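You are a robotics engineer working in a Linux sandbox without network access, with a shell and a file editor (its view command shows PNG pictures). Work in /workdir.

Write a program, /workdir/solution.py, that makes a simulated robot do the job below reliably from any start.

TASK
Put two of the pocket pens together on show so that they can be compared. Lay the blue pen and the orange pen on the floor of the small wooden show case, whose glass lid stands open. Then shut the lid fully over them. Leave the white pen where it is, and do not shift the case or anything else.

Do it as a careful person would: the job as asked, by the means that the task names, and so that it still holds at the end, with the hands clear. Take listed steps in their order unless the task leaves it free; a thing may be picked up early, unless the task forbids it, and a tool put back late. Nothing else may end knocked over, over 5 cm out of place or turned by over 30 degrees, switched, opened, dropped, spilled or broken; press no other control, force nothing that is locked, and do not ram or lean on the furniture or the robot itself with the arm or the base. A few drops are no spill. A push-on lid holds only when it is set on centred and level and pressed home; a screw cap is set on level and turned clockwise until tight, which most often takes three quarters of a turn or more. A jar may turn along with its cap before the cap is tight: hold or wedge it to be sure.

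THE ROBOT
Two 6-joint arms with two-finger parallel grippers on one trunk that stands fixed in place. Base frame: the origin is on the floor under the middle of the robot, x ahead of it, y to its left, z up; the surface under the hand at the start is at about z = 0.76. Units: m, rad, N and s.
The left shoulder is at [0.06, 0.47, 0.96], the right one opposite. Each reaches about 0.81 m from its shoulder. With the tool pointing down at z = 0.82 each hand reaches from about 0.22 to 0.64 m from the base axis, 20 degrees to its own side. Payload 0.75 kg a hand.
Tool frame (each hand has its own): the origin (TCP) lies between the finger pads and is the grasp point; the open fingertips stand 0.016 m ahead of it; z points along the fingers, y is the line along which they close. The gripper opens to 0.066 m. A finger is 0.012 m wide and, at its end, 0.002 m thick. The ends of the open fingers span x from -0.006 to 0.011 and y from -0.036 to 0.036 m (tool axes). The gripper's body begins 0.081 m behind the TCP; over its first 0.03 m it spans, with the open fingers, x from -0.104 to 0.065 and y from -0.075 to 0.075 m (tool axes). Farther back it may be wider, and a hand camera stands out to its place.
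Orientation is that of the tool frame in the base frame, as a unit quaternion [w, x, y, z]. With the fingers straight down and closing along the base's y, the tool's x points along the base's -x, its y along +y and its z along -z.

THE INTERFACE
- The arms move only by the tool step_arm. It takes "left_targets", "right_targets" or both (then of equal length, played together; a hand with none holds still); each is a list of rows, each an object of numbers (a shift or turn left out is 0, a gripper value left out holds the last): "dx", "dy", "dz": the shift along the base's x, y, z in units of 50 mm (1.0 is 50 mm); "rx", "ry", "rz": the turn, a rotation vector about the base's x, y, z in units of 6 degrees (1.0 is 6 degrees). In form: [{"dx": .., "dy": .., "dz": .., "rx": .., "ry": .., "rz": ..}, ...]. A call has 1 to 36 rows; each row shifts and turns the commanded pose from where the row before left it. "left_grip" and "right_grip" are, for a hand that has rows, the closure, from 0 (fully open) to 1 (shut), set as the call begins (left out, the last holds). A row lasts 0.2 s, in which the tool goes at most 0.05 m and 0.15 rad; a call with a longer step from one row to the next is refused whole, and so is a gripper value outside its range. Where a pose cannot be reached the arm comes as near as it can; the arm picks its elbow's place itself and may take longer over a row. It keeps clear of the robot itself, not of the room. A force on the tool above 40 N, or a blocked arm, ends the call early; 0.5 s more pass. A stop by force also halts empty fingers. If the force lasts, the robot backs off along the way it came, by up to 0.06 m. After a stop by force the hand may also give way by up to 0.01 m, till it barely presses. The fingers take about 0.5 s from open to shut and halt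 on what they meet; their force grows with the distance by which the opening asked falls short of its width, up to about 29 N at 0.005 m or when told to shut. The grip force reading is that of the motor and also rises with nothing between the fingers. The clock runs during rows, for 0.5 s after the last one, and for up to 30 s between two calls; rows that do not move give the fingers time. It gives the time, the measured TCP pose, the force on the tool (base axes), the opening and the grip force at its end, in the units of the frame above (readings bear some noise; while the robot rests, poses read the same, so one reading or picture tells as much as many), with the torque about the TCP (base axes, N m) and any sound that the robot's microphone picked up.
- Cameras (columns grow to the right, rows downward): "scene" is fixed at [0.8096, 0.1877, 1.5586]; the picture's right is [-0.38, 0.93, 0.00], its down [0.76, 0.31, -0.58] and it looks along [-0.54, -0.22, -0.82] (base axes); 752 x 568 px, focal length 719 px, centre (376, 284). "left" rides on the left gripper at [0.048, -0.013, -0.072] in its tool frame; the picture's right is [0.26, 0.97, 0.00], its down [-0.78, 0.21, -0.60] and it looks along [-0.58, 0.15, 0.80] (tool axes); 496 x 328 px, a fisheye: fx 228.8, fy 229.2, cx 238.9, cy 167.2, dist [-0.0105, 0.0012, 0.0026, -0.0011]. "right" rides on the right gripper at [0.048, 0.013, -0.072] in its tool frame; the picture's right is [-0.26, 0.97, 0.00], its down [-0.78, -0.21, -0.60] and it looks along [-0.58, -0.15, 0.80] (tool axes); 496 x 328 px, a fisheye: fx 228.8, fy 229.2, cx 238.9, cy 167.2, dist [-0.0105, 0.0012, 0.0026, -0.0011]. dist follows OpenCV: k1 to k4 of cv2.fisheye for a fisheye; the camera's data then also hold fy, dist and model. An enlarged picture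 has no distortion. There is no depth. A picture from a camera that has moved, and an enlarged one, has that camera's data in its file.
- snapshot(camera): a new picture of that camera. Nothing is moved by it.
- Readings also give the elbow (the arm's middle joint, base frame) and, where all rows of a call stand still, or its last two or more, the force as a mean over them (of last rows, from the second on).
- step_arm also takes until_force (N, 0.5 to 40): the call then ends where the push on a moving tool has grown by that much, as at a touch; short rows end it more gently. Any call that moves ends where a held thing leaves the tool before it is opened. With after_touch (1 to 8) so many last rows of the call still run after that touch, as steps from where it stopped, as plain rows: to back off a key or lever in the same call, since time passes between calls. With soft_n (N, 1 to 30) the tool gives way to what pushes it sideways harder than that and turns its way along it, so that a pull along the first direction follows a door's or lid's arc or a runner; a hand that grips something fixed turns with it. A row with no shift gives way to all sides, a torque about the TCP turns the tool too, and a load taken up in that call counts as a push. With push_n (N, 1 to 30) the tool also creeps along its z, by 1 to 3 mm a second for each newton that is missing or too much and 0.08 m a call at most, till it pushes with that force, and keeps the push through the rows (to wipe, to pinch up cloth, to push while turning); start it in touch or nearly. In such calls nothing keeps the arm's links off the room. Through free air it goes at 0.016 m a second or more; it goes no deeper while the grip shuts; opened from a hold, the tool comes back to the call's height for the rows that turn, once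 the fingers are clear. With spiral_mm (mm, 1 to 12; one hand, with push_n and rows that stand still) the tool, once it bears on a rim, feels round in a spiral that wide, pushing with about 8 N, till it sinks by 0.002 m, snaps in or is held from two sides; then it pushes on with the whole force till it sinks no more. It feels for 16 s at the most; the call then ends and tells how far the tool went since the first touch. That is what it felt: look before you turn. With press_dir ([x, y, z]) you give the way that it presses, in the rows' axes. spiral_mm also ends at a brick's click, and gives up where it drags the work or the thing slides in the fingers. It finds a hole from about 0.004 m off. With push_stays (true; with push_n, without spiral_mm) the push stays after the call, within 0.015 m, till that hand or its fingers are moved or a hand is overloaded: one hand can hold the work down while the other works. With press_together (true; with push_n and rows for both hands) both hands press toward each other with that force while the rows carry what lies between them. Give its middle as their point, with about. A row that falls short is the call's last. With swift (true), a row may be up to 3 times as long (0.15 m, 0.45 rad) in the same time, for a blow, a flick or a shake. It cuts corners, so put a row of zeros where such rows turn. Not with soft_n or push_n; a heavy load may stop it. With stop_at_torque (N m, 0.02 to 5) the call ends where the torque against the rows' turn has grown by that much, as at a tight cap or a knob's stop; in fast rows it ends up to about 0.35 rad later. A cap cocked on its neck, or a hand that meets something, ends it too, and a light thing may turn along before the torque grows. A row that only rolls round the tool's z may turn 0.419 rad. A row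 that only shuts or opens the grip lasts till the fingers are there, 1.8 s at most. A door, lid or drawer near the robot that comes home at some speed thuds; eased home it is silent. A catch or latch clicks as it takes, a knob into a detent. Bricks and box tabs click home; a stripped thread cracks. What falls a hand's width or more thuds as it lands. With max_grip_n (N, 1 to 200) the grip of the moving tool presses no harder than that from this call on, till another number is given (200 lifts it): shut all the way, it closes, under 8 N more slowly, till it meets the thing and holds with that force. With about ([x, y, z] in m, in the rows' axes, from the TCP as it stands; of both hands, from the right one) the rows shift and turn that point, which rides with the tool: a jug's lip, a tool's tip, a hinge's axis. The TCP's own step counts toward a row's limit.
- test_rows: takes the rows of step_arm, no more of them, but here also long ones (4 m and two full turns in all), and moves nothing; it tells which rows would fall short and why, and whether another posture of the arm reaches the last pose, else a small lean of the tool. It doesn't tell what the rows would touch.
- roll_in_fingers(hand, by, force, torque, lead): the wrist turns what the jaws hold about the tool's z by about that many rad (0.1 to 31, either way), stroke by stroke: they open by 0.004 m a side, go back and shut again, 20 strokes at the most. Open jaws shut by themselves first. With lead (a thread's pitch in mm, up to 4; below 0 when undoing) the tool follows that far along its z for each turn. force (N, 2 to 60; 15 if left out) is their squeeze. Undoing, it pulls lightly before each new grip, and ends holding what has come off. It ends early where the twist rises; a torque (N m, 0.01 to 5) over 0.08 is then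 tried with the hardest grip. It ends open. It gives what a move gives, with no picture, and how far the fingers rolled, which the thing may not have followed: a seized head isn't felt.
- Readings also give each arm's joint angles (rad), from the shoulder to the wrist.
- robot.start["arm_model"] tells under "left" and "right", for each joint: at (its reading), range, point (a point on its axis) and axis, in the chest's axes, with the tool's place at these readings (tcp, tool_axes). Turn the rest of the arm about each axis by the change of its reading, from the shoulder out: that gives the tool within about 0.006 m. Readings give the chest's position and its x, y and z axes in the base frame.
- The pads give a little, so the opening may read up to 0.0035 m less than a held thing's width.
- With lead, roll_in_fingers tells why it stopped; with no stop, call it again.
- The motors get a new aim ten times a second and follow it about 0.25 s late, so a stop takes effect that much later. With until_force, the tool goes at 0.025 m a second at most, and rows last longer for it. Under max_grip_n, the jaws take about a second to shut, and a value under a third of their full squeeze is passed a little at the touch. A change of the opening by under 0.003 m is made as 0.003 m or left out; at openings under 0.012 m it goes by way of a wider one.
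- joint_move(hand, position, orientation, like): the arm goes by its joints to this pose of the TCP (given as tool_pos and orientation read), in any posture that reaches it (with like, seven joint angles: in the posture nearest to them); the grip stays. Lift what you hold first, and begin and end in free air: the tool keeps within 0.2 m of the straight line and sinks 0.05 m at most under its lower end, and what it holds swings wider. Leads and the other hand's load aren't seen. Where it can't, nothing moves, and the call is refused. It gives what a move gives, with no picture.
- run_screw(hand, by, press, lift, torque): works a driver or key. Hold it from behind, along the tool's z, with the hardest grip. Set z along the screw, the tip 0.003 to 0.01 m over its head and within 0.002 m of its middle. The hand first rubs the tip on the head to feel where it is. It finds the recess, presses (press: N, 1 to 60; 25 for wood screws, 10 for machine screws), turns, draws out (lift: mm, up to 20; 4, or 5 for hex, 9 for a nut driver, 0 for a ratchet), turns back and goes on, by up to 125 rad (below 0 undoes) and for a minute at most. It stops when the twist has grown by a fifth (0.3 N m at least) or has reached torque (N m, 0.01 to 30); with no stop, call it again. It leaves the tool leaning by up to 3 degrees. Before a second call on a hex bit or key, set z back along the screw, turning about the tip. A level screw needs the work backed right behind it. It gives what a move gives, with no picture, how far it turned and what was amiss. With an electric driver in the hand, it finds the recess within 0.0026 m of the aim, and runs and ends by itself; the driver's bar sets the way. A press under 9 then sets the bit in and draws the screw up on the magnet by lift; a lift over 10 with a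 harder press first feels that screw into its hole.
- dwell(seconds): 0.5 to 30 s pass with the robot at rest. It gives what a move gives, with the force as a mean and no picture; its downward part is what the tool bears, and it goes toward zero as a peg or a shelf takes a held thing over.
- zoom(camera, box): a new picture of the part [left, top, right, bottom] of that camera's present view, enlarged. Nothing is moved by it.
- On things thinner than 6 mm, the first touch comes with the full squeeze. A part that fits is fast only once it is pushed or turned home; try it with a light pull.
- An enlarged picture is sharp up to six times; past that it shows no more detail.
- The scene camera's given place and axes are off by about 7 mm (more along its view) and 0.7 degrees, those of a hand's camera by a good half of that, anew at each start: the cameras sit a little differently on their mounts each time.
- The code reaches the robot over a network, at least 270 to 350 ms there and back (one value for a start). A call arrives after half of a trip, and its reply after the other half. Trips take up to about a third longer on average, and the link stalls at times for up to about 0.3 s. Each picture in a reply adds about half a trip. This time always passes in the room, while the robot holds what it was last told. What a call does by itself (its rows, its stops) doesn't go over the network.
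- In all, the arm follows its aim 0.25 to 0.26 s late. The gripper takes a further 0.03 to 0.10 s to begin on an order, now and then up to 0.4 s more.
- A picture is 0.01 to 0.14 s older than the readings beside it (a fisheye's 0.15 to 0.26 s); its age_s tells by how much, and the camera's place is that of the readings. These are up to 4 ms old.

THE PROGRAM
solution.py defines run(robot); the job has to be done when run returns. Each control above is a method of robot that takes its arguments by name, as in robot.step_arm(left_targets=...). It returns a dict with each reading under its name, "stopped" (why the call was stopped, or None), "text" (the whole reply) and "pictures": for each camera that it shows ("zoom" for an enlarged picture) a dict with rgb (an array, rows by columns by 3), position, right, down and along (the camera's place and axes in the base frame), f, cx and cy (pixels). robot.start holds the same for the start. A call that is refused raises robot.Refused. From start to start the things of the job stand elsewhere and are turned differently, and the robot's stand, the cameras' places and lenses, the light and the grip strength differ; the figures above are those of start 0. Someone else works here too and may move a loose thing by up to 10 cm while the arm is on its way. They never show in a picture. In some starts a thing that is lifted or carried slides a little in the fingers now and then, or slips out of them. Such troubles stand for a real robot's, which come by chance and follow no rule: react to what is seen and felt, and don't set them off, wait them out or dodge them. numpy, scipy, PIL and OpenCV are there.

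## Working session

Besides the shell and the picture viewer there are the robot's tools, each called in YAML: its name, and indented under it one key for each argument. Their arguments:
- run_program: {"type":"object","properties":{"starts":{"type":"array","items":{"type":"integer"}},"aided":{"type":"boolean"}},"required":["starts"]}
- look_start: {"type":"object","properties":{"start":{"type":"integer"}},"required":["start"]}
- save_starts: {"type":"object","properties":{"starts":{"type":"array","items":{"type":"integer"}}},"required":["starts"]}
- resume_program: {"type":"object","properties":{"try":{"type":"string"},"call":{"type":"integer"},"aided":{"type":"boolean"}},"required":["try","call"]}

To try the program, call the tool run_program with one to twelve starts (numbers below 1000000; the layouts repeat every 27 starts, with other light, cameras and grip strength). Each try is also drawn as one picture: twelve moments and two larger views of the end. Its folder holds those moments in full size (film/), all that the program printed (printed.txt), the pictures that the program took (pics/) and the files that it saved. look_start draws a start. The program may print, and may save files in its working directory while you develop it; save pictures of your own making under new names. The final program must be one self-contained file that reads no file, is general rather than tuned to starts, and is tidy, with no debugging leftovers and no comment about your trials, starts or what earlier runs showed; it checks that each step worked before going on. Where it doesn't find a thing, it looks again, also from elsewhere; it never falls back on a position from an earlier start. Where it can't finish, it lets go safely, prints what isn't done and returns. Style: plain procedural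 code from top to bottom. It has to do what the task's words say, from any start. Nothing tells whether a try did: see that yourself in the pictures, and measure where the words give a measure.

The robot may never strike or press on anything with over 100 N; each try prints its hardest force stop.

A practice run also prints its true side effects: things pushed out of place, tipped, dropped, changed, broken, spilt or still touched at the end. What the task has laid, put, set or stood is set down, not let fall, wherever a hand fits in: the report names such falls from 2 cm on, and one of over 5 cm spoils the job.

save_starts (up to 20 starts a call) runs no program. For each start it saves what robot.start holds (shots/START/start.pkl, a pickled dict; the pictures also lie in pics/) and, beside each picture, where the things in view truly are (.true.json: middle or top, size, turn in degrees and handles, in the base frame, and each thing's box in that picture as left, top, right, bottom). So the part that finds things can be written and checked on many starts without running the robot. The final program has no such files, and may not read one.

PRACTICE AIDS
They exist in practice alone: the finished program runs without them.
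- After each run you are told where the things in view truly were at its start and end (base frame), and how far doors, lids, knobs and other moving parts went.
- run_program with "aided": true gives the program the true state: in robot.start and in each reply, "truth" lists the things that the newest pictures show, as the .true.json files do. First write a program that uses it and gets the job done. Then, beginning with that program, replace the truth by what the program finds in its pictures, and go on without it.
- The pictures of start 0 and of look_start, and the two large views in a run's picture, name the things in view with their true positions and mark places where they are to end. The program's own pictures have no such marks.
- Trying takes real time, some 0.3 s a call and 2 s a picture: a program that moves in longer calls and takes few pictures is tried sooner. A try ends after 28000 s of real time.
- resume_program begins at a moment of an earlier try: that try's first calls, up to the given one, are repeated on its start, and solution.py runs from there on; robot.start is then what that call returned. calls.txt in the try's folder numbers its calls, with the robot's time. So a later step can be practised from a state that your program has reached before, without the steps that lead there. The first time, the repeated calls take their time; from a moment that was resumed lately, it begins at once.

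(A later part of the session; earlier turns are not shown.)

```bash
cd /workdir; cat src/b_vision.py
```

```text
# ---------------------------------------------------------------- pictures

def camera_pose(picture):
    return np.c_[picture["right"], picture["down"], picture["along"]], np.array(picture["position"])


def pixels(picture, camera, points):
    p = (points - camera[1]) @ camera[0]
    if picture.get("model") == "fisheye":
        radius = np.maximum(np.hypot(p[..., 0], p[..., 1]), 1e-9)
        angle = np.arctan2(radius, p[..., 2])
        scale = angle * np.polyval([*picture["dist"][::-1], 1], np.minimum(angle, 1.4) ** 2) / radius
    else:
        scale = 1 / np.maximum(p[..., 2], 1e-4)
    return np.stack([picture["cx"] + picture["f"] * scale * p[..., 0],
                     picture["cy"] + picture.get("fy", picture["f"]) * scale * p[..., 1]], -1)


def sample(image, uv):
    return map_coordinates(image, [uv[..., 1], uv[..., 0]], order=1, mode="nearest")


def picture_mask(picture, mount=None, opening=None):
    """1 where the picture shows the room, 0 on its border and, for a hand's camera, on the fingers."""
    rows, columns = picture["rgb"].shape[:2]
    mask = np.ones((rows, columns), np.uint8)
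    if mount is not None:
        for side in (-1, 1):
            uv = np.round(pixels(picture, mount, finger_sections(opening, side))).astype(np.int32)
            for near, far in zip(uv, uv[1:]):
                cv2.fillConvexPoly(mask, cv2.convexHull(np.r_[near, far]), 0)
        mask = cv2.erode(mask, np.ones((7, 7), np.uint8))
    if picture.get("model") == "fisheye":
        v, u = np.mgrid[:rows, :columns]
        mask[np.hypot(u - picture["cx"], v - picture["cy"]) > 1.03 * picture["f"]] = 0
    mask[:2] = mask[-2:] = mask[:, :2] = mask[:, -2:] = 0
    return mask.astype(np.float32)


def make_view(picture, camera, mask):
    """A picture with its camera's pose, its mask and its colours as shares of the table's colour."""
    rgb = cv2.GaussianBlur(picture["rgb"].astype(np.float32), (0, 0), 0.6)
    uv = pixels(picture, camera, grid(np.arange(0.28, 0.58, 0.006), span(0.36, 0.006), [TABLE]))
    uv = np.round(uv[sample(mask, uv) > 0.99]).astype(int)
    colours = rgb[uv[:, 1], uv[:, 0]] if len(uv) > 100 else rgb[mask > 0]
    brightness, warmth = colours.sum(1), colours[:, 0] / (colours[:, 2] + 1)
    colours = colours[(brightness >= 0.6 * np.percentile(brightness, 90)) & (warmth >= np.percentile(warmth, 20))]
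    wood = np.percentile(colours, 60, axis=0) if len(colours) else rgb.max((0, 1))
    return dict(picture, camera=camera, mask=mask, shares=(rgb / (wood + 1e-3)).astype(np.float32))


# ---------------------------------------------------------------- fitting a shape's edges to a picture

def hidden(boxes, eye, points):
    """Whether the line of sight through each point meets one of the boxes."""
    met = np.zeros(len(points), bool)
    for centre, axes, half in boxes:
        start, ray = (eye - centre) @ axes, (points - eye) @ axes
        ray[np.abs(ray) < 1e-9] = 1e-9
        a, b = (-half - start) / ray, (half - start) / ray
        met |= np.minimum(a, b).max(1) < np.maximum(a, b).min(1)
    return met


def outline(boxes, eye, others=()):
    """Points along the boxes' long edges that stand against the background, and the way out from each."""
    points, outward = [], []
    for centre, axes, half in boxes:
        e = (eye - centre) @ axes
        for k, si, sj in grid([0, 1, 2], [-1, 1], [-1, 1]):
            i, j = (k + 1) % 3, (k + 2) % 3
            if half[k] < 0.02 or (si * e[i] > half[i]) == (sj * e[j] > half[j]):
                continue
            along = span(half[k] - 0.005, 0.004)
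            p = np.zeros((len(along), 3))
            p[:, k], p[:, i], p[:, j] = along, si * half[i], sj * half[j]
            d = unit(np.cross(np.eye(3)[k], p - e))
            points.append(centre + p @ axes.T)
            outward.append(d * np.sign(d[:, i] * si + d[:, j] * sj)[:, None] @ axes.T)
    points, outward, every = np.vstack(points), np.vstack(outward), [*boxes, *others]
    free = ~hidden(every, eye, points + 0.002 * outward) & ~hidden(every, eye, points + 0.005 * outward)
    return points[free], outward[free]


def case_edges(eye, angle):
    """The case's outline (kind 0) and, under an open lid, the border of its felt (kind 1)."""
    lid = lid_bars(angle)
    p, d = outline([box([*-CASE_HALF, 0], [*CASE_HALF, RIM_Z]), *lid], eye)
    outer = ((p[:, 0] > 0.001 - CASE_HALF[0]) | (p[:, 2] > RIM_Z + 0.001)) & (p[:, 2] > 0.001)
    q, e = outline(case_walls(), eye, lid)
    inner = (np.abs(q[:, :2]) < FLOOR_HALF + 1e-4).all(1) & (angle > 60 * DEG)
    return np.r_[p[outer], q[inner]], np.r_[d[outer], e[inner]], np.repeat([0, 1], [outer.sum(), inner.sum()])


def case_images(view):
    """For each kind of edge, an image that is dark on the case's wood and bright beside it."""
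    shares = np.maximum(view["shares"], 0)
    felt = np.clip(0.65 * np.sqrt(shares[..., 2]) - 1.3 * np.sqrt(shares[..., 0]), -0.5, 0) + 0.5
    return [np.minimum(shares[..., 1:].min(2), 1), felt]


def finger_edges(eye):
    """The outline of the open fingers' ends."""
    points, outward = [], []
    for side in (-1, 1):
        corners = np.array([[0.0131, 0.02, -0.04], [0.0046, 0.004, 0], [0.0046, 0, 0], [-0.0046, 0, 0],
                            [-0.02, 0.0046, -0.04]])
        corners = (corners + [PAD_X, WIDE / 2, TIP_Z]) * [1, side, 1]
        for k, count, end in [(0, 14, 0.06), (2, 5, 0.15), (3, 10, 0.06)]:
            edge = corners[k + 1] - corners[k]
            p = corners[k] + np.linspace(end, 1 - end, count)[:, None] * edge
            d = unit(np.cross(edge, p - eye))
            points.append(p)
            outward.append(d * np.sign(((p - [0, side * (WIDE / 2 + 0.005), -0.01]) * d).sum(1))[:, None])
    return np.vstack(points), np.vstack(outward), np.zeros(sum(map(len, points)), int)


def sample_kinds(images, kinds, uv):
    values = np.zeros(uv.shape[:-1])
    for k, image in enumerate(images):
        values[kinds == k] = sample(image, uv[kinds == k])
    return values


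def edge_contrast(view, images, edges, camera, shifts, depth):
    """The mean contrast across a shape's edges for each shift of the shape."""
    points, outward, kinds = edges
    moved, out = points[:, None] + shifts, depth * outward[:, None]
    a, b = pixels(view, camera, moved + out), pixels(view, camera, moved - out)
    seen = sample(view["mask"], a) * sample(view["mask"], b)
    contrast = np.clip(sample_kinds(images, kinds, a) - sample_kinds(images, kinds, b), -0.3, 0.5)
    return (seen * contrast).sum(0) / (seen.sum(0) + 0.15 * len(points) + 1e-6)


def nearest_edges(view, images, kinds, uv, normals, reach):
    """How far along each normal the picture steps from dark to bright, whether it does, and whether it is in view."""
    steps = span(np.ceil(reach) + 2, 0.5)
    lines = uv[:, None] + steps[:, None] * normals[:, None]
    values, shown = sample_kinds(images, kinds, lines), sample(view["mask"], lines) > 0.99
    rise, steps, i = values[:, 6:] - values[:, :-6], steps[3:-3], np.arange(len(uv))
    merit = rise * np.exp(-0.25 * (steps / reach) ** 2) * (values[:, :-6] < 0.6) * shown[:, 6:] * shown[:, :-6]
    k = np.clip(merit.argmax(1), 1, len(steps) - 2)
    k = np.clip(k + np.argmax([rise[i, k - 1], rise[i, k], rise[i, k + 1]], 0) - 1, 1, len(steps) - 2)
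    a, b, c = rise[i, k - 1], rise[i, k], rise[i, k + 1]
    offsets = steps[k] + 0.5 * np.clip(0.5 * (a - c) / np.minimum(a - 2 * b + c, -1e-6), -1, 1)
    seen = sample(view["mask"], uv - 2 * normals) * sample(view["mask"], uv + 2 * normals) > 0.99
    return offsets, seen & (b > 0.1), seen


def fit_edges(view, images, edges_from, camera, prior, spread, reaches):
    """Move the camera, in the shape's frame, till the shape's edges lie on the picture's.

    Gives the camera, the number of edge points that fit and their share of those in view.
    """
    stiffness = 1 / np.repeat(spread, 3) ** 2
    for reach in reaches:
        points, outward, kinds = edges_from(camera[1])
        uv = pixels(view, camera, points)
        normals = unit(pixels(view, camera, points + 1e-4 * outward) - uv)
        offsets, found, seen = nearest_edges(view, images, kinds, uv, normals, reach)
        slopes = np.stack([((pixels(view, camera, points @ rotation(d[3:]).T + d[:3]) - uv) * normals).sum(1) / 1e-5
                           for d in 1e-5 * np.eye(6)], 1)
        turn = prior[0] @ camera[0].T
        drift, step = np.r_[prior[1] - turn @ camera[1], rotation_vector(turn)], np.zeros(6)
        for scale in (reach, reach / 2, max(1.2, reach / 3)):
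            weighted = slopes.T * found / (1 + ((offsets - slopes @ step) / scale) ** 2) ** 2 / 9
            step = np.linalg.solve(weighted @ slopes + np.diag(stiffness), weighted @ offsets - stiffness * drift)
        back = rotation(-step[3:])
        camera = back @ camera[0], back @ (camera[1] - step[:3])
    fitting = (found & (np.abs(offsets - slopes @ step) < 1.5)).sum()
    return camera, fitting, fitting / max(seen.sum(), 1)


def fit_mount(picture, rgb, mount):
    """A hand camera's true place on the gripper, from the open fingers, and the number of points that fit."""
    brightness = cv2.GaussianBlur(rgb.astype(np.float32).max(2), (0, 0), 0.6)
    images = [np.minimum(brightness / (np.percentile(brightness[:200, 100:400], 70) + 1), 1)]
    view, steps = dict(picture, mask=picture_mask(picture)), span(0.012, 0.0015)
    shifts = grid(steps, steps, steps)
    shift = shifts[edge_contrast(view, images, finger_edges(mount[1]), mount, shifts, 0.0012).argmax()]
    return fit_edges(view, images, finger_edges, (mount[0], mount[1] - shift), mount, [0.005, 0.004], [5, 4, 3, 3])[:2]


def in_case_frame(case, camera):
    return case["axes"].T @ camera[0], case["axes"].T @ (camera[1] - case["origin"])


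def search_case(view, case, half, step, turns):
    """The best match of the case within half of its given place: (contrast, case)."""
    images, shifts, best = case_images(view), grid(span(half[0], step), span(half[1], step), [0]), (-1, case)
    for turn in turns:
        turned = dict(case, axes=about_z(turn) @ case["axes"])
        camera = in_case_frame(turned, view["camera"])
        edges = [part[::2] for part in case_edges(camera[1], case["lid"])]
        contrast = edge_contrast(view, images, edges, camera, shifts, max(0.003, 0.7 * step))
        if contrast.max() > best[0]:
            best = contrast.max(), dict(turned, origin=case["origin"] + turned["axes"] @ shifts[contrast.argmax()])
    return best


def fit_case(view, case, half=0.03):
    """The camera's true pose in the frame of a case that stands near its given place, or None."""
    case = search_case(view, case, (half, half), 0.003, np.array([-4, 0, 4]) * DEG)[1]
    camera = in_case_frame(case, view["camera"])
    per_metre = view["f"] / np.linalg.norm(camera[1])
    reaches = [max(2.5, r * per_metre) for r in (0.008, 0.008, 0.006, 0.004, 0.003, 0.002, 0.002)]
    camera, fitting, share = fit_edges(view, case_images(view), lambda eye: case_edges(eye, case["lid"]),
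                                       camera, camera, [0.012, 0.05], reaches)
    return camera if fitting >= 50 and share >= 0.55 else None


def find_case(view):
    """The open case anywhere on the table before the robot, or None."""
    middle = dict(origin=np.array([0.42, 0.0, TABLE]), axes=np.eye(3), lid=LID_OPEN)
    case = search_case(view, middle, (0.18, 0.26), 0.008, span(32 * DEG, 8 * DEG))[1]
    fitted = fit_case(view, case, 0.012)
    if fitted is None:
        return None
    axes = view["camera"][0] @ fitted[0].T
    eye, sight = view["camera"][1], -axes @ fitted[1]
    return dict(case, origin=eye + sight * (TABLE - eye[2]) / sight[2], axes=about_z(rotation_vector(axes)[2]))


# ---------------------------------------------------------------- finding a pen

def colour_image(view, colour):
    red, green, blue = np.moveaxis(view["shares"], 2, 0)
    if colour == "white":
        return np.clip(np.minimum(blue - 1.08 * red, green - 0.75), 0, 0.2) * 2
    return np.clip(blue - 1.8 * red if colour == "blue" else red - 1.5 * blue, 0, 0.4)


def search_pen(view, colour, centre, half):
    """The level bar of this colour that stands out most within half of the centre: (contrast, place, heading)."""
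    step, border = 0.002, 23
    xs, ys = span(half[0] + border * step, step), span(half[1] + border * step, step)
    places = centre + grid(xs, ys, [0]).reshape(len(xs), len(ys), 3)
    uv = pixels(view, view["camera"], places)
    seen = sample(view["mask"], uv)
    tint = sample(colour_image(view, colour), uv) * seen
    dx, dy = np.meshgrid(span(border * step, step), span(border * step, step), indexing="ij")
    inner = np.s_[border:-border, border:-border]
    best = (-1, centre, 0)
    for heading in np.arange(0, 180, 6) * DEG:
        along, across = dx * np.cos(heading) + dy * np.sin(heading), dy * np.cos(heading) - dx * np.sin(heading)
        means = []
        for middle, width, unseen in [(0, 0.004, 0.25), (-0.014, 0.004, 0.02), (0.014, 0.004, 0.02)]:
            band = ((np.abs(along) < 0.042) & (np.abs(across - middle) < width)).astype(np.float32)
            total, area = (cv2.filter2D(a, -1, band, borderType=cv2.BORDER_CONSTANT) for a in (tint, seen))
            means.append(total / (area + unseen * band.sum()))
        contrast = (means[0] - np.maximum(means[1], means[2]))[inner]
        if contrast.max() > best[0]:
            best = contrast.max(), places[inner].reshape(-1, 3)[contrast.argmax()], heading
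    return best


def pen_strip(view, image, centre, heading):
    """The image and the mask on a level strip along a pen, in steps of a millimetre."""
    along, across = span(0.085, 0.001), span(0.013, 0.001)
    places = centre + along[:, None, None] * level(heading) + across[:, None] * level(heading + np.pi / 2)
    uv = pixels(view, view["camera"], places)
    return along, across, sample(image, uv), sample(view["mask"], uv) > 0.99


def centre_line(view, colour, centre, heading):
    """Lay a line that runs roughly along a pen on the middle of its barrel."""
    image = colour_image(view, colour)
    for _ in range(3):
        along, across, tint, seen = pen_strip(view, image, centre, heading)
        on = seen & (tint > max(0.03, 0.4 * np.percentile(tint * seen, 93)))
        rows = (on.sum(1) >= 4) & seen[:, 5:-5].all(1)
        if rows.sum() < 15:
            break
        middles = (across[on.argmax(1)] + across[::-1][on[:, ::-1].argmax(1)]) / 2
        for _ in range(2):
            slope, offset = np.polyfit(along[rows], middles[rows], 1)
            misfit = np.abs(middles - offset - slope * along)
            rows &= misfit <= max(0.001, np.percentile(misfit[rows], 75))
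        centre, heading = centre + offset * level(heading + np.pi / 2), heading + np.arctan(slope)
        centre = centre + along[rows][[0, -1]].mean() * level(heading)
    return centre, heading


def match_pen(view, colour, centre, heading, ways, scales):
    """Slide a pen's pattern along a line, either way round and at these scales.

    Glare can whiten a facet, so the barrel is told by its most coloured one, and the tip's end by the slider's detail.
    """
    along, across, tint, seen = pen_strip(view, colour_image(view, colour), centre, heading)
    shares = np.stack([pen_strip(view, view["shares"][..., k], centre, heading)[2] for k in range(3)], -1)
    on_pen = np.abs(across) < 0.0065
    coloured = np.maximum((tint * seen)[:, on_pen].max(1) - (tint * seen)[:, [0, -1]].max(1), 0)
    coloured = np.minimum(coloured / max(0.05, 0.6 * np.percentile(coloured, 90)), 1)
    shown = np.maximum(seen[:, on_pen].all(1), coloured)
    inner = shares[:, np.abs(across) < 0.0015].mean(1)
    unlike = np.minimum(*[np.linalg.norm(inner - shares[:, edge].mean(1), axis=1) for edge in ([0, 1], [-2, -1])])
    solid = np.minimum(unlike / 0.25, 1)
    change = np.linalg.norm(np.roll(shares, 3, 0) - np.roll(shares, -3, 0), axis=2) * np.roll(seen, 3, 0) * np.roll(seen, -3, 0)
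    detail = np.minimum(change[:, on_pen].max(1) / 0.35, 1)
    tries = grid(span(0.035, 0.001), ways, scales)
    at = (along - tries[:, :1]) * tries[:, 1:2] / tries[:, 2:]
    barrel, plain, slider, whole = (np.clip(np.minimum(at - a, b - at) / 0.003 + 0.5, 0, 1)
                                    for a, b in (BARREL, PLAIN_PART, SLIDER, WHOLE_PEN))
    weight = 1 / ((centre + np.outer(along, level(heading)) - view["camera"][1]) ** 2).sum(1)
    weight /= weight[len(along) // 2]
    misfit = (coloured - barrel) ** 2 @ (weight * shown) + 0.4 * (solid - whole) ** 2 @ (weight * seen.all(1))
    best = (misfit + 0.4 * (plain - slider) @ ((detail - 0.5) * shown) + 30 * (tries[:, 2] - 1) ** 2).argmin()
    shift, way, scale = tries[best]
    return dict(centre=centre + shift * level(heading), heading=heading + np.pi * (way < 0), scale=scale,
                seen=barrel[best] @ shown / barrel[best].sum(), misfit=misfit[best] / max(whole[best] @ (weight * shown), 1))


def find_pen(view, colour, centre, half):
    """A pen that lies with its axis at the centre's height: its middle, the heading of its tip and more; or None."""
    contrast, place, heading = search_pen(view, colour, centre + 0.003 * UP, half)
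    if contrast < 0.06:
        return None
    if colour == "white":
        return dict(centre=place - 0.003 * UP, heading=heading)
    pen = match_pen(view, colour, *centre_line(view, colour, place, heading), [-1, 1], np.arange(0.76, 1.35, 0.02))
    pen.update(centre=pen["centre"] - 0.003 * UP, contrast=contrast)
    return pen if pen["seen"] > 0.3 else None
```

```bash
cd /workdir; cat src/c_arms.py
```

```text
# ---------------------------------------------------------------- moving an arm

def forward(model, joints):
    """The tool's place and axes, and the arm's Jacobian, at these joint angles."""
    axes, origin, hinges, pivots = np.eye(3), model["chest"], [], []
    for j, angle in zip(JOINTS, joints):
        hinge, pivot = unit(np.array(model["axis"][j])), np.array(model["point"][j])
        hinges.append(axes @ hinge)
        pivots.append(axes @ pivot + origin)
        axes = axes @ rotation(hinge * (angle - model["at"][j]))
        origin = pivots[-1] - axes @ pivot
    place = axes @ model["tcp"] + origin
    return place, axes @ np.transpose(model["tool_axes"]), np.c_[np.cross(hinges, place - pivots), hinges].T


def inverse(model, place, axes, joints):
    for _ in range(20):
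        now_place, now_axes, jacobian = forward(model, joints)
        error = np.r_[place - now_place, rotation_vector(axes @ now_axes.T)]
        if np.abs(error).max() < 1e-5:
            return joints
        joints = joints + np.clip(np.linalg.solve(jacobian.T @ jacobian + 1e-6 * np.eye(6), jacobian.T @ error), -0.2, 0.2)
    raise RuntimeError("a pose is out of reach")


def read_tool(job, hand):
    w, x, y, z = job["reply"][hand + "_orientation"]
    return np.array(job["reply"][hand + "_tool_pos"]), Rotation.from_quat([x, y, z, w]).as_matrix()


def read_joints(job, hand):
    return np.array(job["reply"][hand + "_joint angles"])[JOINTS]


def true_tool(job, hand):
    """The tool's place and axes: its reading with the error that the camera has measured taken out."""
    place, axes = read_tool(job, hand)
    return place + job[hand]["shift"], job[hand]["turn"] @ axes


def usable_heading(hand, heading):
    """The heading as an angle round the middle of the wrist's range."""
    middle = -SIDE[hand] * 40 * DEG
    return middle + wrap(heading - middle)


def present_pose(job, hand):
    place, axes = true_tool(job, hand)
    heading, roll, pitch = Rotation.from_matrix(axes * [-1, 1, -1]).as_euler("ZXY")
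    return np.r_[place, usable_heading(hand, heading), -pitch, roll]


def distance(a, b):
    """How far two poses are apart, a turn counted as the way that a point 0.2 m out goes."""
    return max(np.linalg.norm((b - a)[:3]), 0.2 * np.linalg.norm((b - a)[3:]))


def between(poses, step):
    return [pose for a, b in zip(poses, poses[1:]) for pose in np.linspace(a, b, int(distance(a, b) / step) + 2)[1:]]


def send(job, hand, rows, opening=None):
    for first in range(0, len(rows), 36):
        options = {hand + "_targets": [dict(zip(("dx", "dy", "dz", "rx", "ry", "rz"), map(float, row)))
                                       for row in rows[first:first + 36]]}
        if opening is not None:
            options[hand + "_grip"] = 1 - opening / WIDE
        job["reply"] = job["robot"].step_arm(**options)
        if job["reply"]["stopped"]:
            raise RuntimeError(f"the {hand} arm was stopped: {job['reply']['stopped']}")


def set_opening(job, hand, opening):
    if abs(job["reply"][hand + "_opening"] - opening) > 0.002:
        send(job, hand, np.zeros((2, 6)), opening)


def rows_between(a, b):
    row = np.r_[(b[0] - a[0]) / 0.05, rotation_vector(b[1] @ a[1].T) / (6 * DEG)]
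    parts = int(max(np.linalg.norm(row[:3]) / 0.95, np.linalg.norm(row[3:]) / 1.4)) + 1
    return [row / parts] * parts


def move(job, hand, poses, speed=0.12, pressing=False):
    """Go through the poses. Friction holds each joint back, so its aim leads by its play, the way it turns."""
    arm, (place, axes) = job[hand], read_tool(job, hand)
    joints, lead, run, rows = read_joints(job, hand), arm["lead"], np.zeros(6), []
    model_place, model_axes, _ = forward(arm["model"], joints)
    aim = forward(arm["model"], joints + lead)
    for pose in between([present_pose(job, hand), *poses], 0.2 * speed):
        goal = inverse(arm["model"], pose[:3] - arm["shift"] - place + model_place,
                       arm["turn"].T @ tool_axes(pose) @ axes.T @ model_axes, joints)
        step, joints = goal - joints, goal
        run = np.where(step * run < 0, step, run + step)
        limit = np.maximum(JOINT_PLAY, lead * np.sign(step))
        lead = np.clip(lead + 8 * step, -limit, limit)
        last, aim = aim, forward(arm["model"], joints + lead)
        rows += rows_between(last, aim)
    arm["lead"] = np.zeros(6)
    send(job, hand, rows + [np.zeros(6)])
    over = read_joints(job, hand) - joints
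    turning = np.where(np.abs(run + over) > 0.003, np.sign(run + over), np.clip((lead - over) / JOINT_PLAY, -1, 1))
    arm["lead"] = lead - over if pressing else turning * JOINT_PLAY


def settle(job, hand, poses, speed=0.12, tolerance=0.002):
    """Go through the poses and correct the last one by the readings."""
    move(job, hand, poses, speed)
    for _ in range(3):
        if np.linalg.norm((present_pose(job, hand) - poses[-1])[:3]) <= tolerance:
            break
        move(job, hand, poses[-1:], speed)


def touch_down(job, hand, pose):
    """Sink in short steps till the fingertips rest, then stop pressing; gives how far above the pose that is."""
    arm, here, friction = job[hand], present_pose(job, hand), 10
    for _ in range(14):
        height = here[2] - pose[2]
        step = np.clip(0.45 * height, 0.003, 0.012)
        aim = raised(pose, height - step) if height > 0.008 else raised(here, -step)
        move(job, hand, [aim], 0.03, pressing=True)
        here, push = present_pose(job, hand), job["reply"][hand + "_contact_force"][2]
        if here[2] - aim[2] < 0.0012 and push < friction + 4:
            friction = push
        elif push > friction + 2.5:
            break
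        if here[2] < pose[2] - 0.012:
            break
    joints, lead, arm["lead"] = read_joints(job, hand), arm["lead"], np.zeros(6)
    send(job, hand, rows_between(forward(arm["model"], joints + lead), forward(arm["model"], joints)))
    return here[2] - pose[2]


# ---------------------------------------------------------------- keeping clear of things

def pen_box(pen):
    return pen["centre"], about_z(pen["heading"]), PEN_HALF


def obstacles(job, hand, without=()):
    """The case, its lid, the pens and the beam that the arms stand on."""
    case = job["case"]
    lid = box([0, -CASE_HALF[1], 0], [TAB_END, CASE_HALF[1], 0.008], HINGE, lid_axes(case["lid"]))
    boxes = [(case["origin"] + case["axes"] @ c, case["axes"] @ axes, half) for c, axes, half in [lid, *case_walls()]]
    return boxes + [pen_box(pen) for colour, pen in job["pens"].items() if colour not in without] + [beam(job, hand)]


def beam(job, hand):
    return box([-0.2, -0.7, 0.805], [0.172, 0.7, 0.87], job[hand]["shift"])


def clearance(poses, points, boxes):
    """The least gap between tool points and boxes over the poses, less a margin that grows away from the tips."""
    margin = 0.002 + 0.06 * np.linalg.norm(points - TIP_Z * UP, axis=1)
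    moved = np.array([pose[:3] + points @ tool_axes(pose).T for pose in poses])
    return min((box_distance(moved, *each) - margin).min() for each in boxes)


def spare_reach(job, hand, poses):
    """How much farther the arm could stretch at the farthest pose; below 0 also past the wrist's range."""
    model, spare = job[hand]["model"], []
    for pose in poses:
        arm = pose[:3] - job[hand]["shift"] - WRIST * tool_axes(pose)[:, 2] - model["chest"] - model["point"][1]
        twist = abs(pose[3] - np.arctan2(arm[1], arm[0]))
        spare.append(min(REACH - np.linalg.norm(arm), 0.2 * (155 * DEG - twist)))
    return min(spare)


def travel(job, hand, goal, load=None, speed=0.12, tolerance=0.003):
    """Go to the goal by the shortest way that is clear: straight, round the lid, or over it."""
    here, case, boxes = present_pose(job, hand), job["case"], obstacles(job, hand)
    points = hand_points(job["reply"][hand + "_opening"])
    points = points if load is None else np.r_[points, load]
    ways = [[goal]]
    for x, y, share in grid([-0.04, 0, 0.06, 0.12, 0.18], span(0.2, 0.04), [0, 0.5, 1]):
        place = case["origin"] + case["axes"] @ [x, y, 0]
        ways.append([np.r_[place[:2], max(here[2], goal[2]), (here + share * (goal - here))[3:]], goal])
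    for height in (0.05, 0.1, 0.15, 0.2) if load is None else ():
        ways.append([raised(pose, max(0, TABLE + height - pose[2])) for pose in (here, goal)] + [goal])
    ways.sort(key=lambda way: sum(map(distance, [here, *way], way)))
    ways.append([raised(pose, max(0, TABLE + 0.21 - pose[2])) for pose in (here, goal)] + [goal])
    at_ends = [clearance([here, goal], points, [each]) for each in boxes]
    for way in ways:
        poses = between([here, *way], 0.012)
        if spare_reach(job, hand, poses) > -0.012 and all(clearance(poses, points, [each]) > min(0.012, gap - 0.002)
                                                          for each, gap in zip(boxes, at_ends)):
            return settle(job, hand, way, speed, tolerance)
    raise RuntimeError(f"there is no clear way for the {hand} hand")


def park(job, hand):
    """Go up and out to the arm's own side, with the fingers open."""
    here, rest = present_pose(job, hand), np.array([0.32, SIDE[hand] * 0.37, TABLE + 0.26, 0, 0, 0])
    if distance(here, rest) > 0.05:
        above = raised(here, max(0, TABLE + 0.21 - here[2]))
        above[:2] += 0.03 * unit(rest[:2] - here[:2])
        move(job, hand, [above, rest], 0.15)
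    set_opening(job, hand, WIDE)
```

```bash
cd /workdir; cat src/d_task.py; cat src/z_debug.py
```

```text
# ---------------------------------------------------------------- looking

def hand_view(job, hand):
    """A new view from the hand's camera. Pictures of the open fingers also refine its place on the gripper."""
    arm, opening = job[hand], job["reply"][hand + "_opening"]
    picture = job["robot"].snapshot(camera=hand)["pictures"][hand]
    if opening > WIDE - 0.001 and arm["mount_points"] < 52:
        arm["brightest"] = np.maximum(arm["brightest"], picture["rgb"])
        mount, fitting = fit_mount(picture, arm["brightest"], arm["given_mount"])
        if fitting > arm["mount_points"]:
            arm.update(mount=mount, mount_points=fitting)
    place, axes = true_tool(job, hand)
    camera = axes @ arm["mount"][0], place + axes @ arm["mount"][1]
    return make_view(picture, camera, picture_mask(picture, arm["mount"], opening))


def overviews(job):
    """Views of the table with both arms out of the way: the scene camera's, then the hands' from high up."""
    for hand in SIDE:
        park(job, hand)
    picture = job["robot"].snapshot(camera="scene")["pictures"]["scene"]
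    yield make_view(picture, camera_pose(picture), picture_mask(picture))
    for x, y in [(0.33, 0.2), (0.33, 0.03), (0.29, 0.32), (0.42, 0.15)]:
        for hand, side in SIDE.items():
            park(job, other(hand))
            move(job, hand, [np.array([x, side * y, TABLE + 0.23, 0, -5 * DEG, 0])], 0.15)
            yield hand_view(job, hand)


def survey(job, colours):
    """Find the case and the pens of these colours, from as many views as it takes."""
    for view in overviews(job):
        case = find_case(view)
        if case and (not job["case"] or np.linalg.norm(case["origin"] - job["case"]["origin"]) > 0.04):
            job["case"] = case
            job["left"]["calibrated"] = job["right"]["calibrated"] = False
        for colour in set(colours) - set(job["pens"]):
            pen = find_pen(view, colour, np.array([0.42, 0, TABLE + PEN_HALF[2]]), (0.24, 0.42))
            if pen and pen["misfit"] < 0.3:
                job["pens"][colour] = pen
        if job["case"] and set(colours) <= set(job["pens"]):
            return
    if not job["case"] or not set(colours) & set(job["pens"]):
        raise RuntimeError("the case or a pen is nowhere to be seen")


def other(hand):
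    return "left" if hand == "right" else "right"


def case_pose(job, hand, place, lean, roll):
    """The pose at a place in the case's frame that looks along the hinge and is tipped by roll away from the lid."""
    case = job["case"]
    heading = rotation_vector(case["axes"])[2] - SIDE[hand] * 90 * DEG
    return np.r_[case["origin"] + case["axes"] @ place, heading, lean, SIDE[hand] * roll]


def go_over_case(job, hand, back):
    """Take the open hand to where its camera sees the whole case, and give that view."""
    poses = [case_pose(job, hand, [-0.025 - back, SIDE[hand] * (0.04 + back), 0.115 + back], lean, lean)
             for lean in np.arange(10, 36, 5) * DEG]
    travel(job, hand, max(poses, key=lambda pose: min(spare_reach(job, hand, [pose]), 0.01)), tolerance=0.01)
    set_opening(job, hand, WIDE)
    return hand_view(job, hand)


def calibrate(job, hand, view, half):
    """Measure the error of the tool's reading against the case, which the view shows; False if it doesn't."""
    arm, case = job[hand], job["case"]
    fitted = fit_case(view, case, half)
    if fitted is None:
        return False
    camera = case["axes"] @ fitted[0], case["origin"] + case["axes"] @ fitted[1]
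    axes = camera[0] @ arm["mount"][0].T
    read_place, read_axes = read_tool(job, hand)
    arm.update(turn=axes @ read_axes.T, shift=camera[1] - axes @ arm["mount"][1] - read_place, calibrated=True)
    if not job[other(hand)]["calibrated"]:
        job[other(hand)]["shift"] = arm["shift"] * [1, 1, 0]
    view["camera"] = camera
    return True


def lies_on_floor(case, pen):
    ends = (pen["centre"] + np.outer([-0.052, 0.052], level(pen["heading"])) - case["origin"]) @ case["axes"]
    return (np.abs(ends[:, :2]) < FLOOR_HALF + 0.002).all() and abs(pen["scale"] - 1) < 0.09


def inspect_case(job, hand):
    """Look into the open case: calibrate the hand by it and note which pens lie on its floor."""
    park(job, other(hand))
    for back in (0, 0.03):
        view = go_over_case(job, hand, back)
        if calibrate(job, hand, view, 0.06):
            break
    else:
        job["case"] = None
        raise RuntimeError("the open case is not where it was")
    case = job["case"]
    for colour in COLOURS:
        pen = find_pen(view, colour, case["origin"] + (FLOOR_Z + PEN_HALF[2]) * UP, (0.1, 0.11))
        if pen and pen["misfit"] < 0.2 and pen["contrast"] > 0.11 and np.linalg.norm(pen["centre"] - case["origin"]) < 0.1:
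            job["pens"][colour] = dict(pen, laid=lies_on_floor(case, pen))
        elif job["pens"].get(colour, {}).get("laid"):
            del job["pens"][colour]


# ---------------------------------------------------------------- choosing how to hold a pen

def on_support(pose, offset):
    """From the point under a pen's middle to the pose that holds it offset nearer, the fingertips touching down."""
    axes = tool_axes(pose)
    tips = grid(PAD_X + span(0.0046, 0.0046), [-0.008, 0.008], [TIP_Z])
    height = -(tips @ axes[2]).min()
    pad = axes @ [PAD_X, 0, (PEN_HALF[2] - height - PAD_X * axes[2, 0]) / axes[2, 2]]
    return np.r_[pose[:3] + PEN_HALF[2] * UP - offset * level(pose[3]) - pad, pose[3:]]


def grip_pose(job, pen, heading, lean, roll, offset):
    case = job["case"]
    heading += wrap(pen["heading"] - heading, np.pi)
    spot = (pen["centre"] - offset * level(heading) - case["origin"]) @ case["axes"]
    support = TABLE + FLOOR_Z * (np.abs(spot[:2]) < CASE_HALF).all()
    return on_support(np.r_[pen["centre"][:2], support, heading, lean, roll], offset)


def look_pose(grip):
    return grip + np.r_[-0.07 * tool_axes(grip)[:, 2] - 0.025 * level(grip[3]), 0, 0, 0]


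def merit(gap, reach):
    """Room round the hand and spare reach count up to what is enough; a lack of either counts heavily."""
    return min(gap, 0.008) + 0.2 * min(reach, 0.03) + 4 * min(gap, 0) + 4 * min(reach, 0)


def plan_laying(job, hand, colour, lean):
    """Where across the floor to lay the pen and how far to tip the hand from the lid: (merit, x, roll).

    The first pen goes near the front wall, which leaves the most room for the second.
    """
    boxes, points, plans = obstacles(job, hand, COLOURS), hand_points(RELEASE_OPENING), []
    laid = [pen_box(pen) for name, pen in job["pens"].items() if name != colour and pen.get("laid")]
    for x, roll in grid(span(0.028, 0.004) if laid else [-0.02, -0.018], np.arange(-5, 31, 5) * DEG):
        spot = case_pose(job, hand, [x, 0, FLOOR_Z], lean, roll)
        pose = on_support(spot, GRIP_OFFSET)
        poses = [pose, raised(pose, CARRY_HEIGHT)]
        gap = clearance(poses, points, boxes)
        if laid:
            line = spot[:3] + PEN_HALF[2] * UP + np.outer(span(0.05, 0.01), level(spot[3]))
            gap = min(gap, clearance([pose], points, laid) + 0.006, box_distance(line, *laid[0]).min() - 0.009)
        plans.append((merit(gap, spare_reach(job, hand, poses)) - 0.02 * abs(roll), x, roll))
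    return max(plans)


def plan_grip(job, hand, colour):
    """The best way for this hand to take the pen so that it can also lay it: (merit, (heading, lean, roll, offset))."""
    pen, boxes, plans = job["pens"][colour], obstacles(job, hand, [colour]), []
    narrow, wide = hand_points(PICK_OPENING), hand_points(WIDE)
    headings = [usable_heading(hand, pen["heading"] + turn) for turn in (0, np.pi)]
    for lean in np.array([5, 15, 22, 30]) * DEG:
        laying = plan_laying(job, hand, colour, lean)[0]
        for heading, roll, extra in grid(headings, span(20 * DEG, 10 * DEG), [0, 0.015, -0.015]):
            way = heading, lean, roll, GRIP_OFFSET + extra
            grip = grip_pose(job, pen, *way)
            gap = min(clearance([grip, raised(grip, CARRY_HEIGHT)], narrow, boxes), clearance([look_pose(grip)], wide, boxes))
            cost = 0.004 * abs(lean - 15 * DEG) + 0.015 * abs(roll) + 0.2 * abs(extra) + 0.001 * abs(heading + SIDE[hand] * 1.2)
            plans.append((laying + merit(gap, spare_reach(job, hand, [grip, look_pose(grip)])) - cost, way))
    return max(plans)


# ---------------------------------------------------------------- the steps of the job

def look_for_pen(job, hand, colour, half):
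    """Find the pen again near where it was, and the white one if it lies near; gives how far the pen has moved."""
    view, before = hand_view(job, hand), job["pens"].pop(colour)
    pen = find_pen(view, colour, before["centre"], (half, half))
    if pen is None:
        raise RuntimeError(f"the {colour} pen is not where it was")
    if pen["seen"] > 0.95 and abs(pen["scale"] - 1) < 0.2:
        pen["centre"][:2] += (1 - 1 / pen["scale"]) * (view["camera"][1] - pen["centre"])[:2]
    job["pens"][colour] = pen
    if half > 0.1:
        job["pens"].pop("white", None)
        white = find_pen(view, "white", pen["centre"], (half, half))
        if white:
            job["pens"]["white"] = white
    return np.linalg.norm(pen["centre"] - before["centre"]) + 0.05 * abs(wrap(pen["heading"] - before["heading"], np.pi))


def holding(job, hand):
    return 0.004 < job["reply"][hand + "_opening"] < 0.017


def pick_up(job, hand, colour):
    """Grip the pen where it lies; gives the hold: its lean, its offset and whether the tip points away."""
    for _ in range(4):
        value, way = plan_grip(job, hand, colour)
        if value < -0.03:
            raise RuntimeError(f"the {hand} hand can't get at the {colour} pen")
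        look = look_pose(grip_pose(job, job["pens"][colour], *way))
        if distance(present_pose(job, hand), look) < 0.02:
            break
        travel(job, hand, look, tolerance=0.008)
        look_for_pen(job, hand, colour, 0.13)
    set_opening(job, hand, PICK_OPENING)
    grip = grip_pose(job, job["pens"][colour], *way)
    for _ in range(3):
        travel(job, hand, raised(grip, HOVER_HEIGHT), speed=0.08, tolerance=0.002)
        if look_for_pen(job, hand, colour, 0.04) > 0.025:
            raise RuntimeError(f"the {colour} pen has moved")
        grip = grip_pose(job, job["pens"][colour], *way)
        if distance(raised(grip, HOVER_HEIGHT), present_pose(job, hand)) < 0.008:
            break
    if touch_down(job, hand, grip) > 0.016:
        raise RuntimeError(f"the fingers came down on something beside the {colour} pen")
    set_opening(job, hand, 0)
    pen, here = job["pens"].pop(colour), present_pose(job, hand)
    if not holding(job, hand):
        raise RuntimeError(f"the fingers missed the {colour} pen")
    return dict(lean=here[4], offset=way[3] + (grip - here)[:3] @ level(here[3]), tip=np.sign(np.cos(pen["heading"] - here[3])))


def held_pen(hold):
    """The held pen's middle and the way of its far end, in the tool frame."""
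    pose = on_support(np.array([0, 0, 0, 0, hold["lean"], 0]), hold["offset"])
    axes = tool_axes(pose)
    return (PEN_HALF[2] * UP - pose[:3]) @ axes, axes[0]


def check_hold(job, hand, colour, hold):
    """Measure how far along the pen the fingers hold it; gives the view."""
    if not holding(job, hand):
        raise RuntimeError(f"the {colour} pen has slipped out")
    view, (place, axes), (middle, far) = hand_view(job, hand), true_tool(job, hand), held_pen(hold)
    centre, far = place + axes @ middle, axes @ far
    heading = np.arctan2(far[1], far[0])
    pen = match_pen(view, colour, centre + 0.004 * UP, heading, [hold["tip"]], [1])
    hold["offset"] += (pen["centre"] - centre) @ level(heading)
    return view


def lay_in_case(job, hand, colour, hold):
    """Carry the held pen low over the table into the case, set it on the floor and let go."""
    settle(job, hand, [raised(present_pose(job, hand), CARRY_HEIGHT)], 0.05, 0.003)
    check_hold(job, hand, colour, hold)
    _, x, roll = plan_laying(job, hand, colour, hold["lean"])
    spot = case_pose(job, hand, [x, 0, FLOOR_Z], hold["lean"], roll)
    for _ in range(4):
        middle, far = held_pen(hold)
        pose = on_support(spot, hold["offset"])
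        travel(job, hand, raised(pose, CARRY_HEIGHT - FLOOR_Z), middle + np.outer(span(0.055, 0.011), far), 0.08, 0.002)
        check_hold(job, hand, colour, hold)
        if distance(pose, on_support(spot, hold["offset"])) < 0.003:
            break
    if touch_down(job, hand, on_support(spot, hold["offset"])) > 0.008:
        raise RuntimeError("the hand came down on something in the case")
    check_hold(job, hand, colour, hold)
    release(job, hand)


def release(job, hand):
    """Open just wide enough and draw the fingers up, clear of the case's rim."""
    set_opening(job, hand, max(RELEASE_OPENING, job["reply"][hand + "_opening"]))
    here = present_pose(job, hand)
    move(job, hand, [here + np.r_[-0.02 * tool_axes(here)[:, 2] + 0.03 * UP, 0, 0, 0]], 0.05)


def lid_pose(job, hand, tilts, angle, across):
    """The pose that has the lid's tab, at this angle, between the fingers and so far across toward the far one."""
    lean, first_roll, last_roll = tilts
    roll = np.interp(angle, [20 * DEG, 90 * DEG], [last_roll, first_roll])
    last_overlap = min(0.0072 / np.sin(last_roll), (WIDE * np.sin(last_roll) - 0.01) / np.cos(last_roll))
    overlap = np.interp(angle, [0, 30 * DEG, LID_OPEN], [last_overlap, 0.024, 0.018]) / np.cos(lean)
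    pose = case_pose(job, hand, HINGE + lid_axes(angle) @ [TAB_END, 0, 0.003], lean, roll)
    pose[:3] -= tool_axes(pose) @ [PAD_X, SIDE[hand] * across, TIP_Z - overlap]
    return pose


def lid_stages(job, hand, tilts):
    """Openings and poses: straddle the tab, tip the lid over, lower it on the near finger, slide from under it."""
    def arc(across, *angles):
        return [lid_pose(job, hand, tilts, angle * DEG, across) for angle in angles]

    straddle, shut = arc(0.018, 100)[0], arc(-WIDE / 2, 0)[0]
    aside = shut - np.r_[0.005 * job["case"]["axes"][:, 0], 0, 0, 0]
    clear = aside - np.r_[0.003 * job["case"]["axes"][:, 0] + 0.022 * tool_axes(shut)[:, 2], 0, 0, 0]
    return [(WIDE, [raised(straddle, 0.04)]),
            (WIDE, [straddle] + arc(0.031, 97, 92, 86)),
            (0.028, arc(0.012, 76, 70) + arc(0, 60) + arc(-0.014, 50)),
            (WIDE, arc(-WIDE / 2, 39, 32, 25)),
            (WIDE, arc(-WIDE / 2, 18, 12)),
            (WIDE, arc(-WIDE / 2, 6, 0)),
            (WIDE, [aside, clear, raised(clear, 0.04)])]


def plan_lid(job, hand):
    """The stages with the flattest finger under the tab that the beam and the arm's reach allow: (merit, stages)."""
    plans, points = [], hand_points(WIDE)
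    for tilts in grid([5, 15, 22, 30], [10, 20, 30], np.arange(15, 36, 2.5)) * DEG:
        stages = lid_stages(job, hand, tilts)
        poses = [pose for _, way in stages for pose in way]
        gap, reach = clearance(poses[-5:], points, [beam(job, hand)]), spare_reach(job, hand, poses)
        plans.append((merit(gap + 0.01, reach) + tilts @ [-0.008, -0.006, 0.015], stages))
    return max(plans, key=lambda plan: plan[0])


def shut_lid(job, hand):
    """Ease the lid shut, then look at what angle it stands."""
    (_, (above,)), *stages = plan_lid(job, hand)[1]
    travel(job, hand, above)
    for opening, poses in stages:
        set_opening(job, hand, opening)
        move(job, hand, poses, 0.04)
    job["case"]["lid"] = 0
    view = go_over_case(job, hand, 0)
    job["case"]["lid"] = max(np.array([0, 6, 12, 25, 50, 75, 85, 100]) * DEG,
                             key=lambda angle: search_case(view, dict(job["case"], lid=angle), (0.006, 0.006), 0.002, [0])[0])


def let_go(job, hand):
    """Set down whatever the hand holds and draw it back from the table."""
    here = present_pose(job, hand)
    if holding(job, hand):
        touch_down(job, hand, raised(here, TABLE + TIP_Z - here[2]))
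    if here[2] < TABLE + 0.1:
        release(job, hand)


def next_step(job):
    """Do the next thing that isn't done: lay a pen and check it, or shut the lid."""
    loose = [colour for colour in COLOURS if not job["pens"].get(colour, {}).get("laid")]
    if not job["case"] or not set(loose) <= set(job["pens"]):
        survey(job, loose)
    if not loose:
        hand = max(SIDE, key=lambda hand: plan_lid(job, hand)[0] + 0.004 * (hand == job["hand"]))
    else:
        colour = next(colour for colour in loose if colour in job["pens"])
        hand = max(SIDE, key=lambda hand: plan_grip(job, hand, colour)[0])
    if hand != job["hand"] or not job[hand]["calibrated"]:
        job["hand"] = hand
        inspect_case(job, hand)
    elif loose:
        lay_in_case(job, hand, colour, pick_up(job, hand, colour))
        inspect_case(job, hand)
    else:
        shut_lid(job, hand)


def run(robot):
    job = dict(robot=robot, reply=robot.start, case=None, pens={}, hand=None)
    for hand in SIDE:
        picture, (place, axes) = robot.start["pictures"][hand], read_tool(job, hand)
        camera = camera_pose(picture)
        mount = axes.T @ camera[0], axes.T @ (camera[1] - place)
        job[hand] = dict(model=dict(robot.start["arm_model"][hand], chest=np.array(robot.start["chest position"])),
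                         lead=np.zeros(6), shift=np.zeros(3), turn=np.eye(3), calibrated=False,
                         given_mount=mount, mount=mount, mount_points=20, brightest=picture["rgb"])
    for _ in range(20):
        if job["case"] and job["case"]["lid"] < 60 * DEG:
            break
        try:
            next_step(job)
        except (RuntimeError, robot.Refused) as trouble:
            print("Trying again:", trouble)
            for hand in SIDE:
                let_go(job, hand)
            job["hand"] = None
    for hand in SIDE:
        park(job, hand)
    undone = [f"the {colour} pen is not on the case's floor" for colour in COLOURS if not job["pens"].get(colour, {}).get("laid")]
    if not job["case"] or job["case"]["lid"] > 0:
        undone.append("the lid is not shut")
    print("Not done: " + "; ".join(undone) if undone else "Both pens lie in the case and its lid is shut.")


# ======== DEBUG ========
import pickle as _pk, time as _tm
np.set_printoptions(precision=1, suppress=True, linewidth=220)
_D = dict(views=[], job=None, truth={}, n=0)
def _wrap(name, after):
    f = globals()[name]
    def g(*a, **k):
        if a and isinstance(a[0], dict) and 'robot' in a[0]: _D['job'] = a[0]
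        r = f(*a, **k); after(r, *a, **k); return r
    globals()[name] = g
def _p(*a):
    s = ' '.join(map(str, a)); open('dbg.txt', 'a').write(f"{_D['job']['reply']['t']:6.1f} " + s + '\n')
def _pose(p): return f"{p[:3]*1000} {np.round(p[3:]/DEG,1)}"
def _T(n): return _D['truth'].get(n)
def _rel(job, name):
    t, c = _T(name), _T('show case')
    return None if t is None or c is None else np.r_[(np.array(t['centre']) - [*c['centre'][:2], TABLE]) * 1000, t['yaw'], t.get('tilt', 0)]
def _hv(v, job, hand):
    import inspect
    tag = [f.function for f in inspect.stack()[2:5] if f.function != 'g'][:2]
    _D['views'].append(dict(tag=tag, hand=hand, view={k: x for k, x in v.items() if k not in ('shares',)}, reply={k: x for k, x in job['reply'].items() if k != 'pictures'},
                            arm={k: x for k, x in job[hand].items() if k != 'brightest'}, case=job['case'] and dict(job['case']), pens=dict(job['pens']), truth=dict(_D['truth'])))
    _p('view', len(_D['views']) - 1, hand, tag, 'mount', job[hand]['mount_points'], (job[hand]['mount'][1] - job[hand]['given_mount'][1]) * 1000)
_wrap('hand_view', _hv)
def _mv(r, job, hand, poses, *a, **k):
    R = job['reply']; snd = R.get('sound') or R.get('sounds') or ''
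    _p('  move', hand[0], len(poses), _pose(poses[-1]), 'err', _pose(present_pose(job, hand) - poses[-1]), 'F', R[hand + '_contact_force'], 'op', R[hand + '_opening'], snd, '|'.join(l for l in R['text'].split('\n') if 'sound' in l or 'short' in l))
_wrap('move', _mv)
_wrap('touch_down', lambda r, job, hand, pose: _p('touch', round(r * 1000, 1)))
_wrap('set_opening', lambda r, job, hand, o: None if o else _p('grip', job['reply'][hand + '_opening'], job['reply'][hand + '_grasp_force']))
_wrap('calibrate', lambda r, job, hand, v, half: _p('calibrate', r, job[hand]['shift'] * 1000, rotation_vector(job[hand]['turn']) / DEG))
def _fp(p, view, colour, *a):
    job = _D['job']
    if p is None or not job['case']: return _p('find', colour, p and 'ok')
    _p('find', colour, (p['centre'] - job['case']['origin']) * 1000, round(p['heading'] / DEG), {k: round(float(x), 2) for k, x in p.items() if k not in ('centre', 'heading')}, 'true', _rel(job, colour + ' slider pen'))
_wrap('find_pen', _fp)
_wrap('plan_grip', lambda r, job, hand, colour: _p('plan', hand, colour, round(r[0] * 1000, 1), np.array(r[1][:3]) / DEG, round(r[1][3], 3)))
def _ch(r, job, hand, colour, hold):
    place, axes = true_tool(job, hand)
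    _p('hold', {k: round(float(x), 4) for k, x in hold.items()}, 'est', (place + axes @ held_pen(hold)[0] - job['case']['origin']) * 1000, 'true', _rel(job, colour + ' slider pen'))
_wrap('check_hold', _ch)
_wrap('lid_stages', lambda r, job, hand, tilts: _D.setdefault('tilts', {}).update({id(r): (tilts / DEG, r)}))
_wrap('plan_lid', lambda r, job, hand: _p('lidplan', hand, round(r[0] * 1000, 1), _D.pop('tilts')[id(r[1])][0]))
_wrap('pick_up', lambda r, job, *a: _p('picked', r))
_wrap('shut_lid', lambda r, job, hand: _p('lid', job['case']['lid'] / DEG, (_T('show case lid') or {}).get('now')))
_run = run
def run(robot):
    import traceback, builtins
    class R:
        Refused = robot.Refused
        start = robot.start
        def __getattr__(self, n):
            def f(**k):
                r = getattr(robot, n)(**k)
                for t in r.get('truth') or []: _D['truth'][t['name']] = t
                _D.setdefault('calls', []).append((n, k, {a: b for a, b in r.items() if a not in ('pictures', 'text')}))
                if r.get('stopped'): _p('STOPPED', r['stopped'])
                return r
            return f
    for t in robot.start.get('truth') or []: _D['truth'][t['name']] = t
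    _D['job'] = dict(reply=robot.start)
    globals()['print'] = lambda *a: (_p('PRINT', *a), builtins.print(*a))
    try: _run(R())
    except Exception: builtins.print(traceback.format_exc()[-900:])
    _pk.dump(({a: b for a, b in robot.start.items() if a != 'pictures'}, _D['calls']), open('calls.pkl', 'wb'))
    _pk.dump(_D['views'], open('views.pkl', 'wb'))
```

```bash
cd /workdir; ls runs; cat dev/sm.py; cat dev/lg.sh; for r in runs/010* runs/009*; do echo == $r; ls $r | head -20; done 2>/dev/null | head -40
```

```text
003_start0
004_start0
005_start2
005_start29
006_start2
007_start0
007_start1
007_start2
008_start19
008_start3
008_start4
008_start6
008_start7
008_start8
009_start13
009_start23
009_start7
010_start0
010_start11
010_start13
010_start22
010_start24
010_start7
"""summary of runs: case shifts, pens, retries, move errors"""
import pickle,sys,re,numpy as np,glob
for run in sorted(sum([glob.glob('runs/'+a+'*') for a in sys.argv[1:]],[])):
    L=open(run+'/dbg.txt').read().split('\n'); out=[]
    st,calls=pickle.load(open(run+'/calls.pkl','rb')); c0=last=None
    for n,k,r in calls:
        t={t['name']:t for t in r.get('truth') or []}.get('show case')
        if not t: continue
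        c=np.r_[np.array(t['centre'][:2])*1000,t['yaw']]
        if c0 is None: c0=last=c
        if np.abs(c-last).max()>1.1: out.append(f"case@{r['t']:.0f}s {np.round(c-c0).astype(int)}"); last=c
    E=np.array([[float(x) for x in re.search(r'err \[(.*?)\]',l).group(1).split()] for l in L if ' move ' in l])
    lifts=[re.search(r'err \[(.*?)\]',l).group(1).split() for i,l in enumerate(L) if ' move ' in l and i>0 and ' hold ' in L[i-1] and 'op 0.02' in l]
    print(run[5:],f"t{calls[-1][2]['t']:.0f} n{len(calls)}",'err50/90',np.percentile(np.linalg.norm(E,axis=1),[50,90]).round(1),'touch',[l.split()[-1] for l in L if ' touch ' in l],'lift',lifts,*out)
    for l in L:
        if ('PRINT' in l and 'Both pens' not in l) or 'STOPPED' in l: print('     ',l[:200])
#!/bin/bash
# lg.sh run t0 t1 [grep -v pattern]
awk -v a=$2 -v b=$3 '$1>=a && $1<=b' /workdir/runs/$1/dbg.txt | grep -v -E "${4:-plan }" | sed -E "s/np.float64//g; s/ mount .*//; s/['{}]//g; s/ +/ /g; s/\[ /[/g; s/scale: /s/; s/seen: /v/; s/misfit: /m/; s/contrast: /c/; s/([0-9]\.[0-9]{4})[0-9]+/\1/g" | cut -c1-170
== runs/010_start0
calls.pkl
calls.txt
dbg.txt
film
film.png
pics
printed.txt
solution.py
views.pkl
== runs/010_start11
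calls.pkl
calls.txt
dbg.txt
film
film.png
pics
printed.txt
solution.py
views.pkl
== runs/010_start13
calls.pkl
calls.txt
dbg.txt
film
film.png
pics
printed.txt
solution.py
views.pkl
== runs/010_start22
calls.pkl
calls.txt
dbg.txt
film
film.png
pics
printed.txt
solution.py
views.pkl
```

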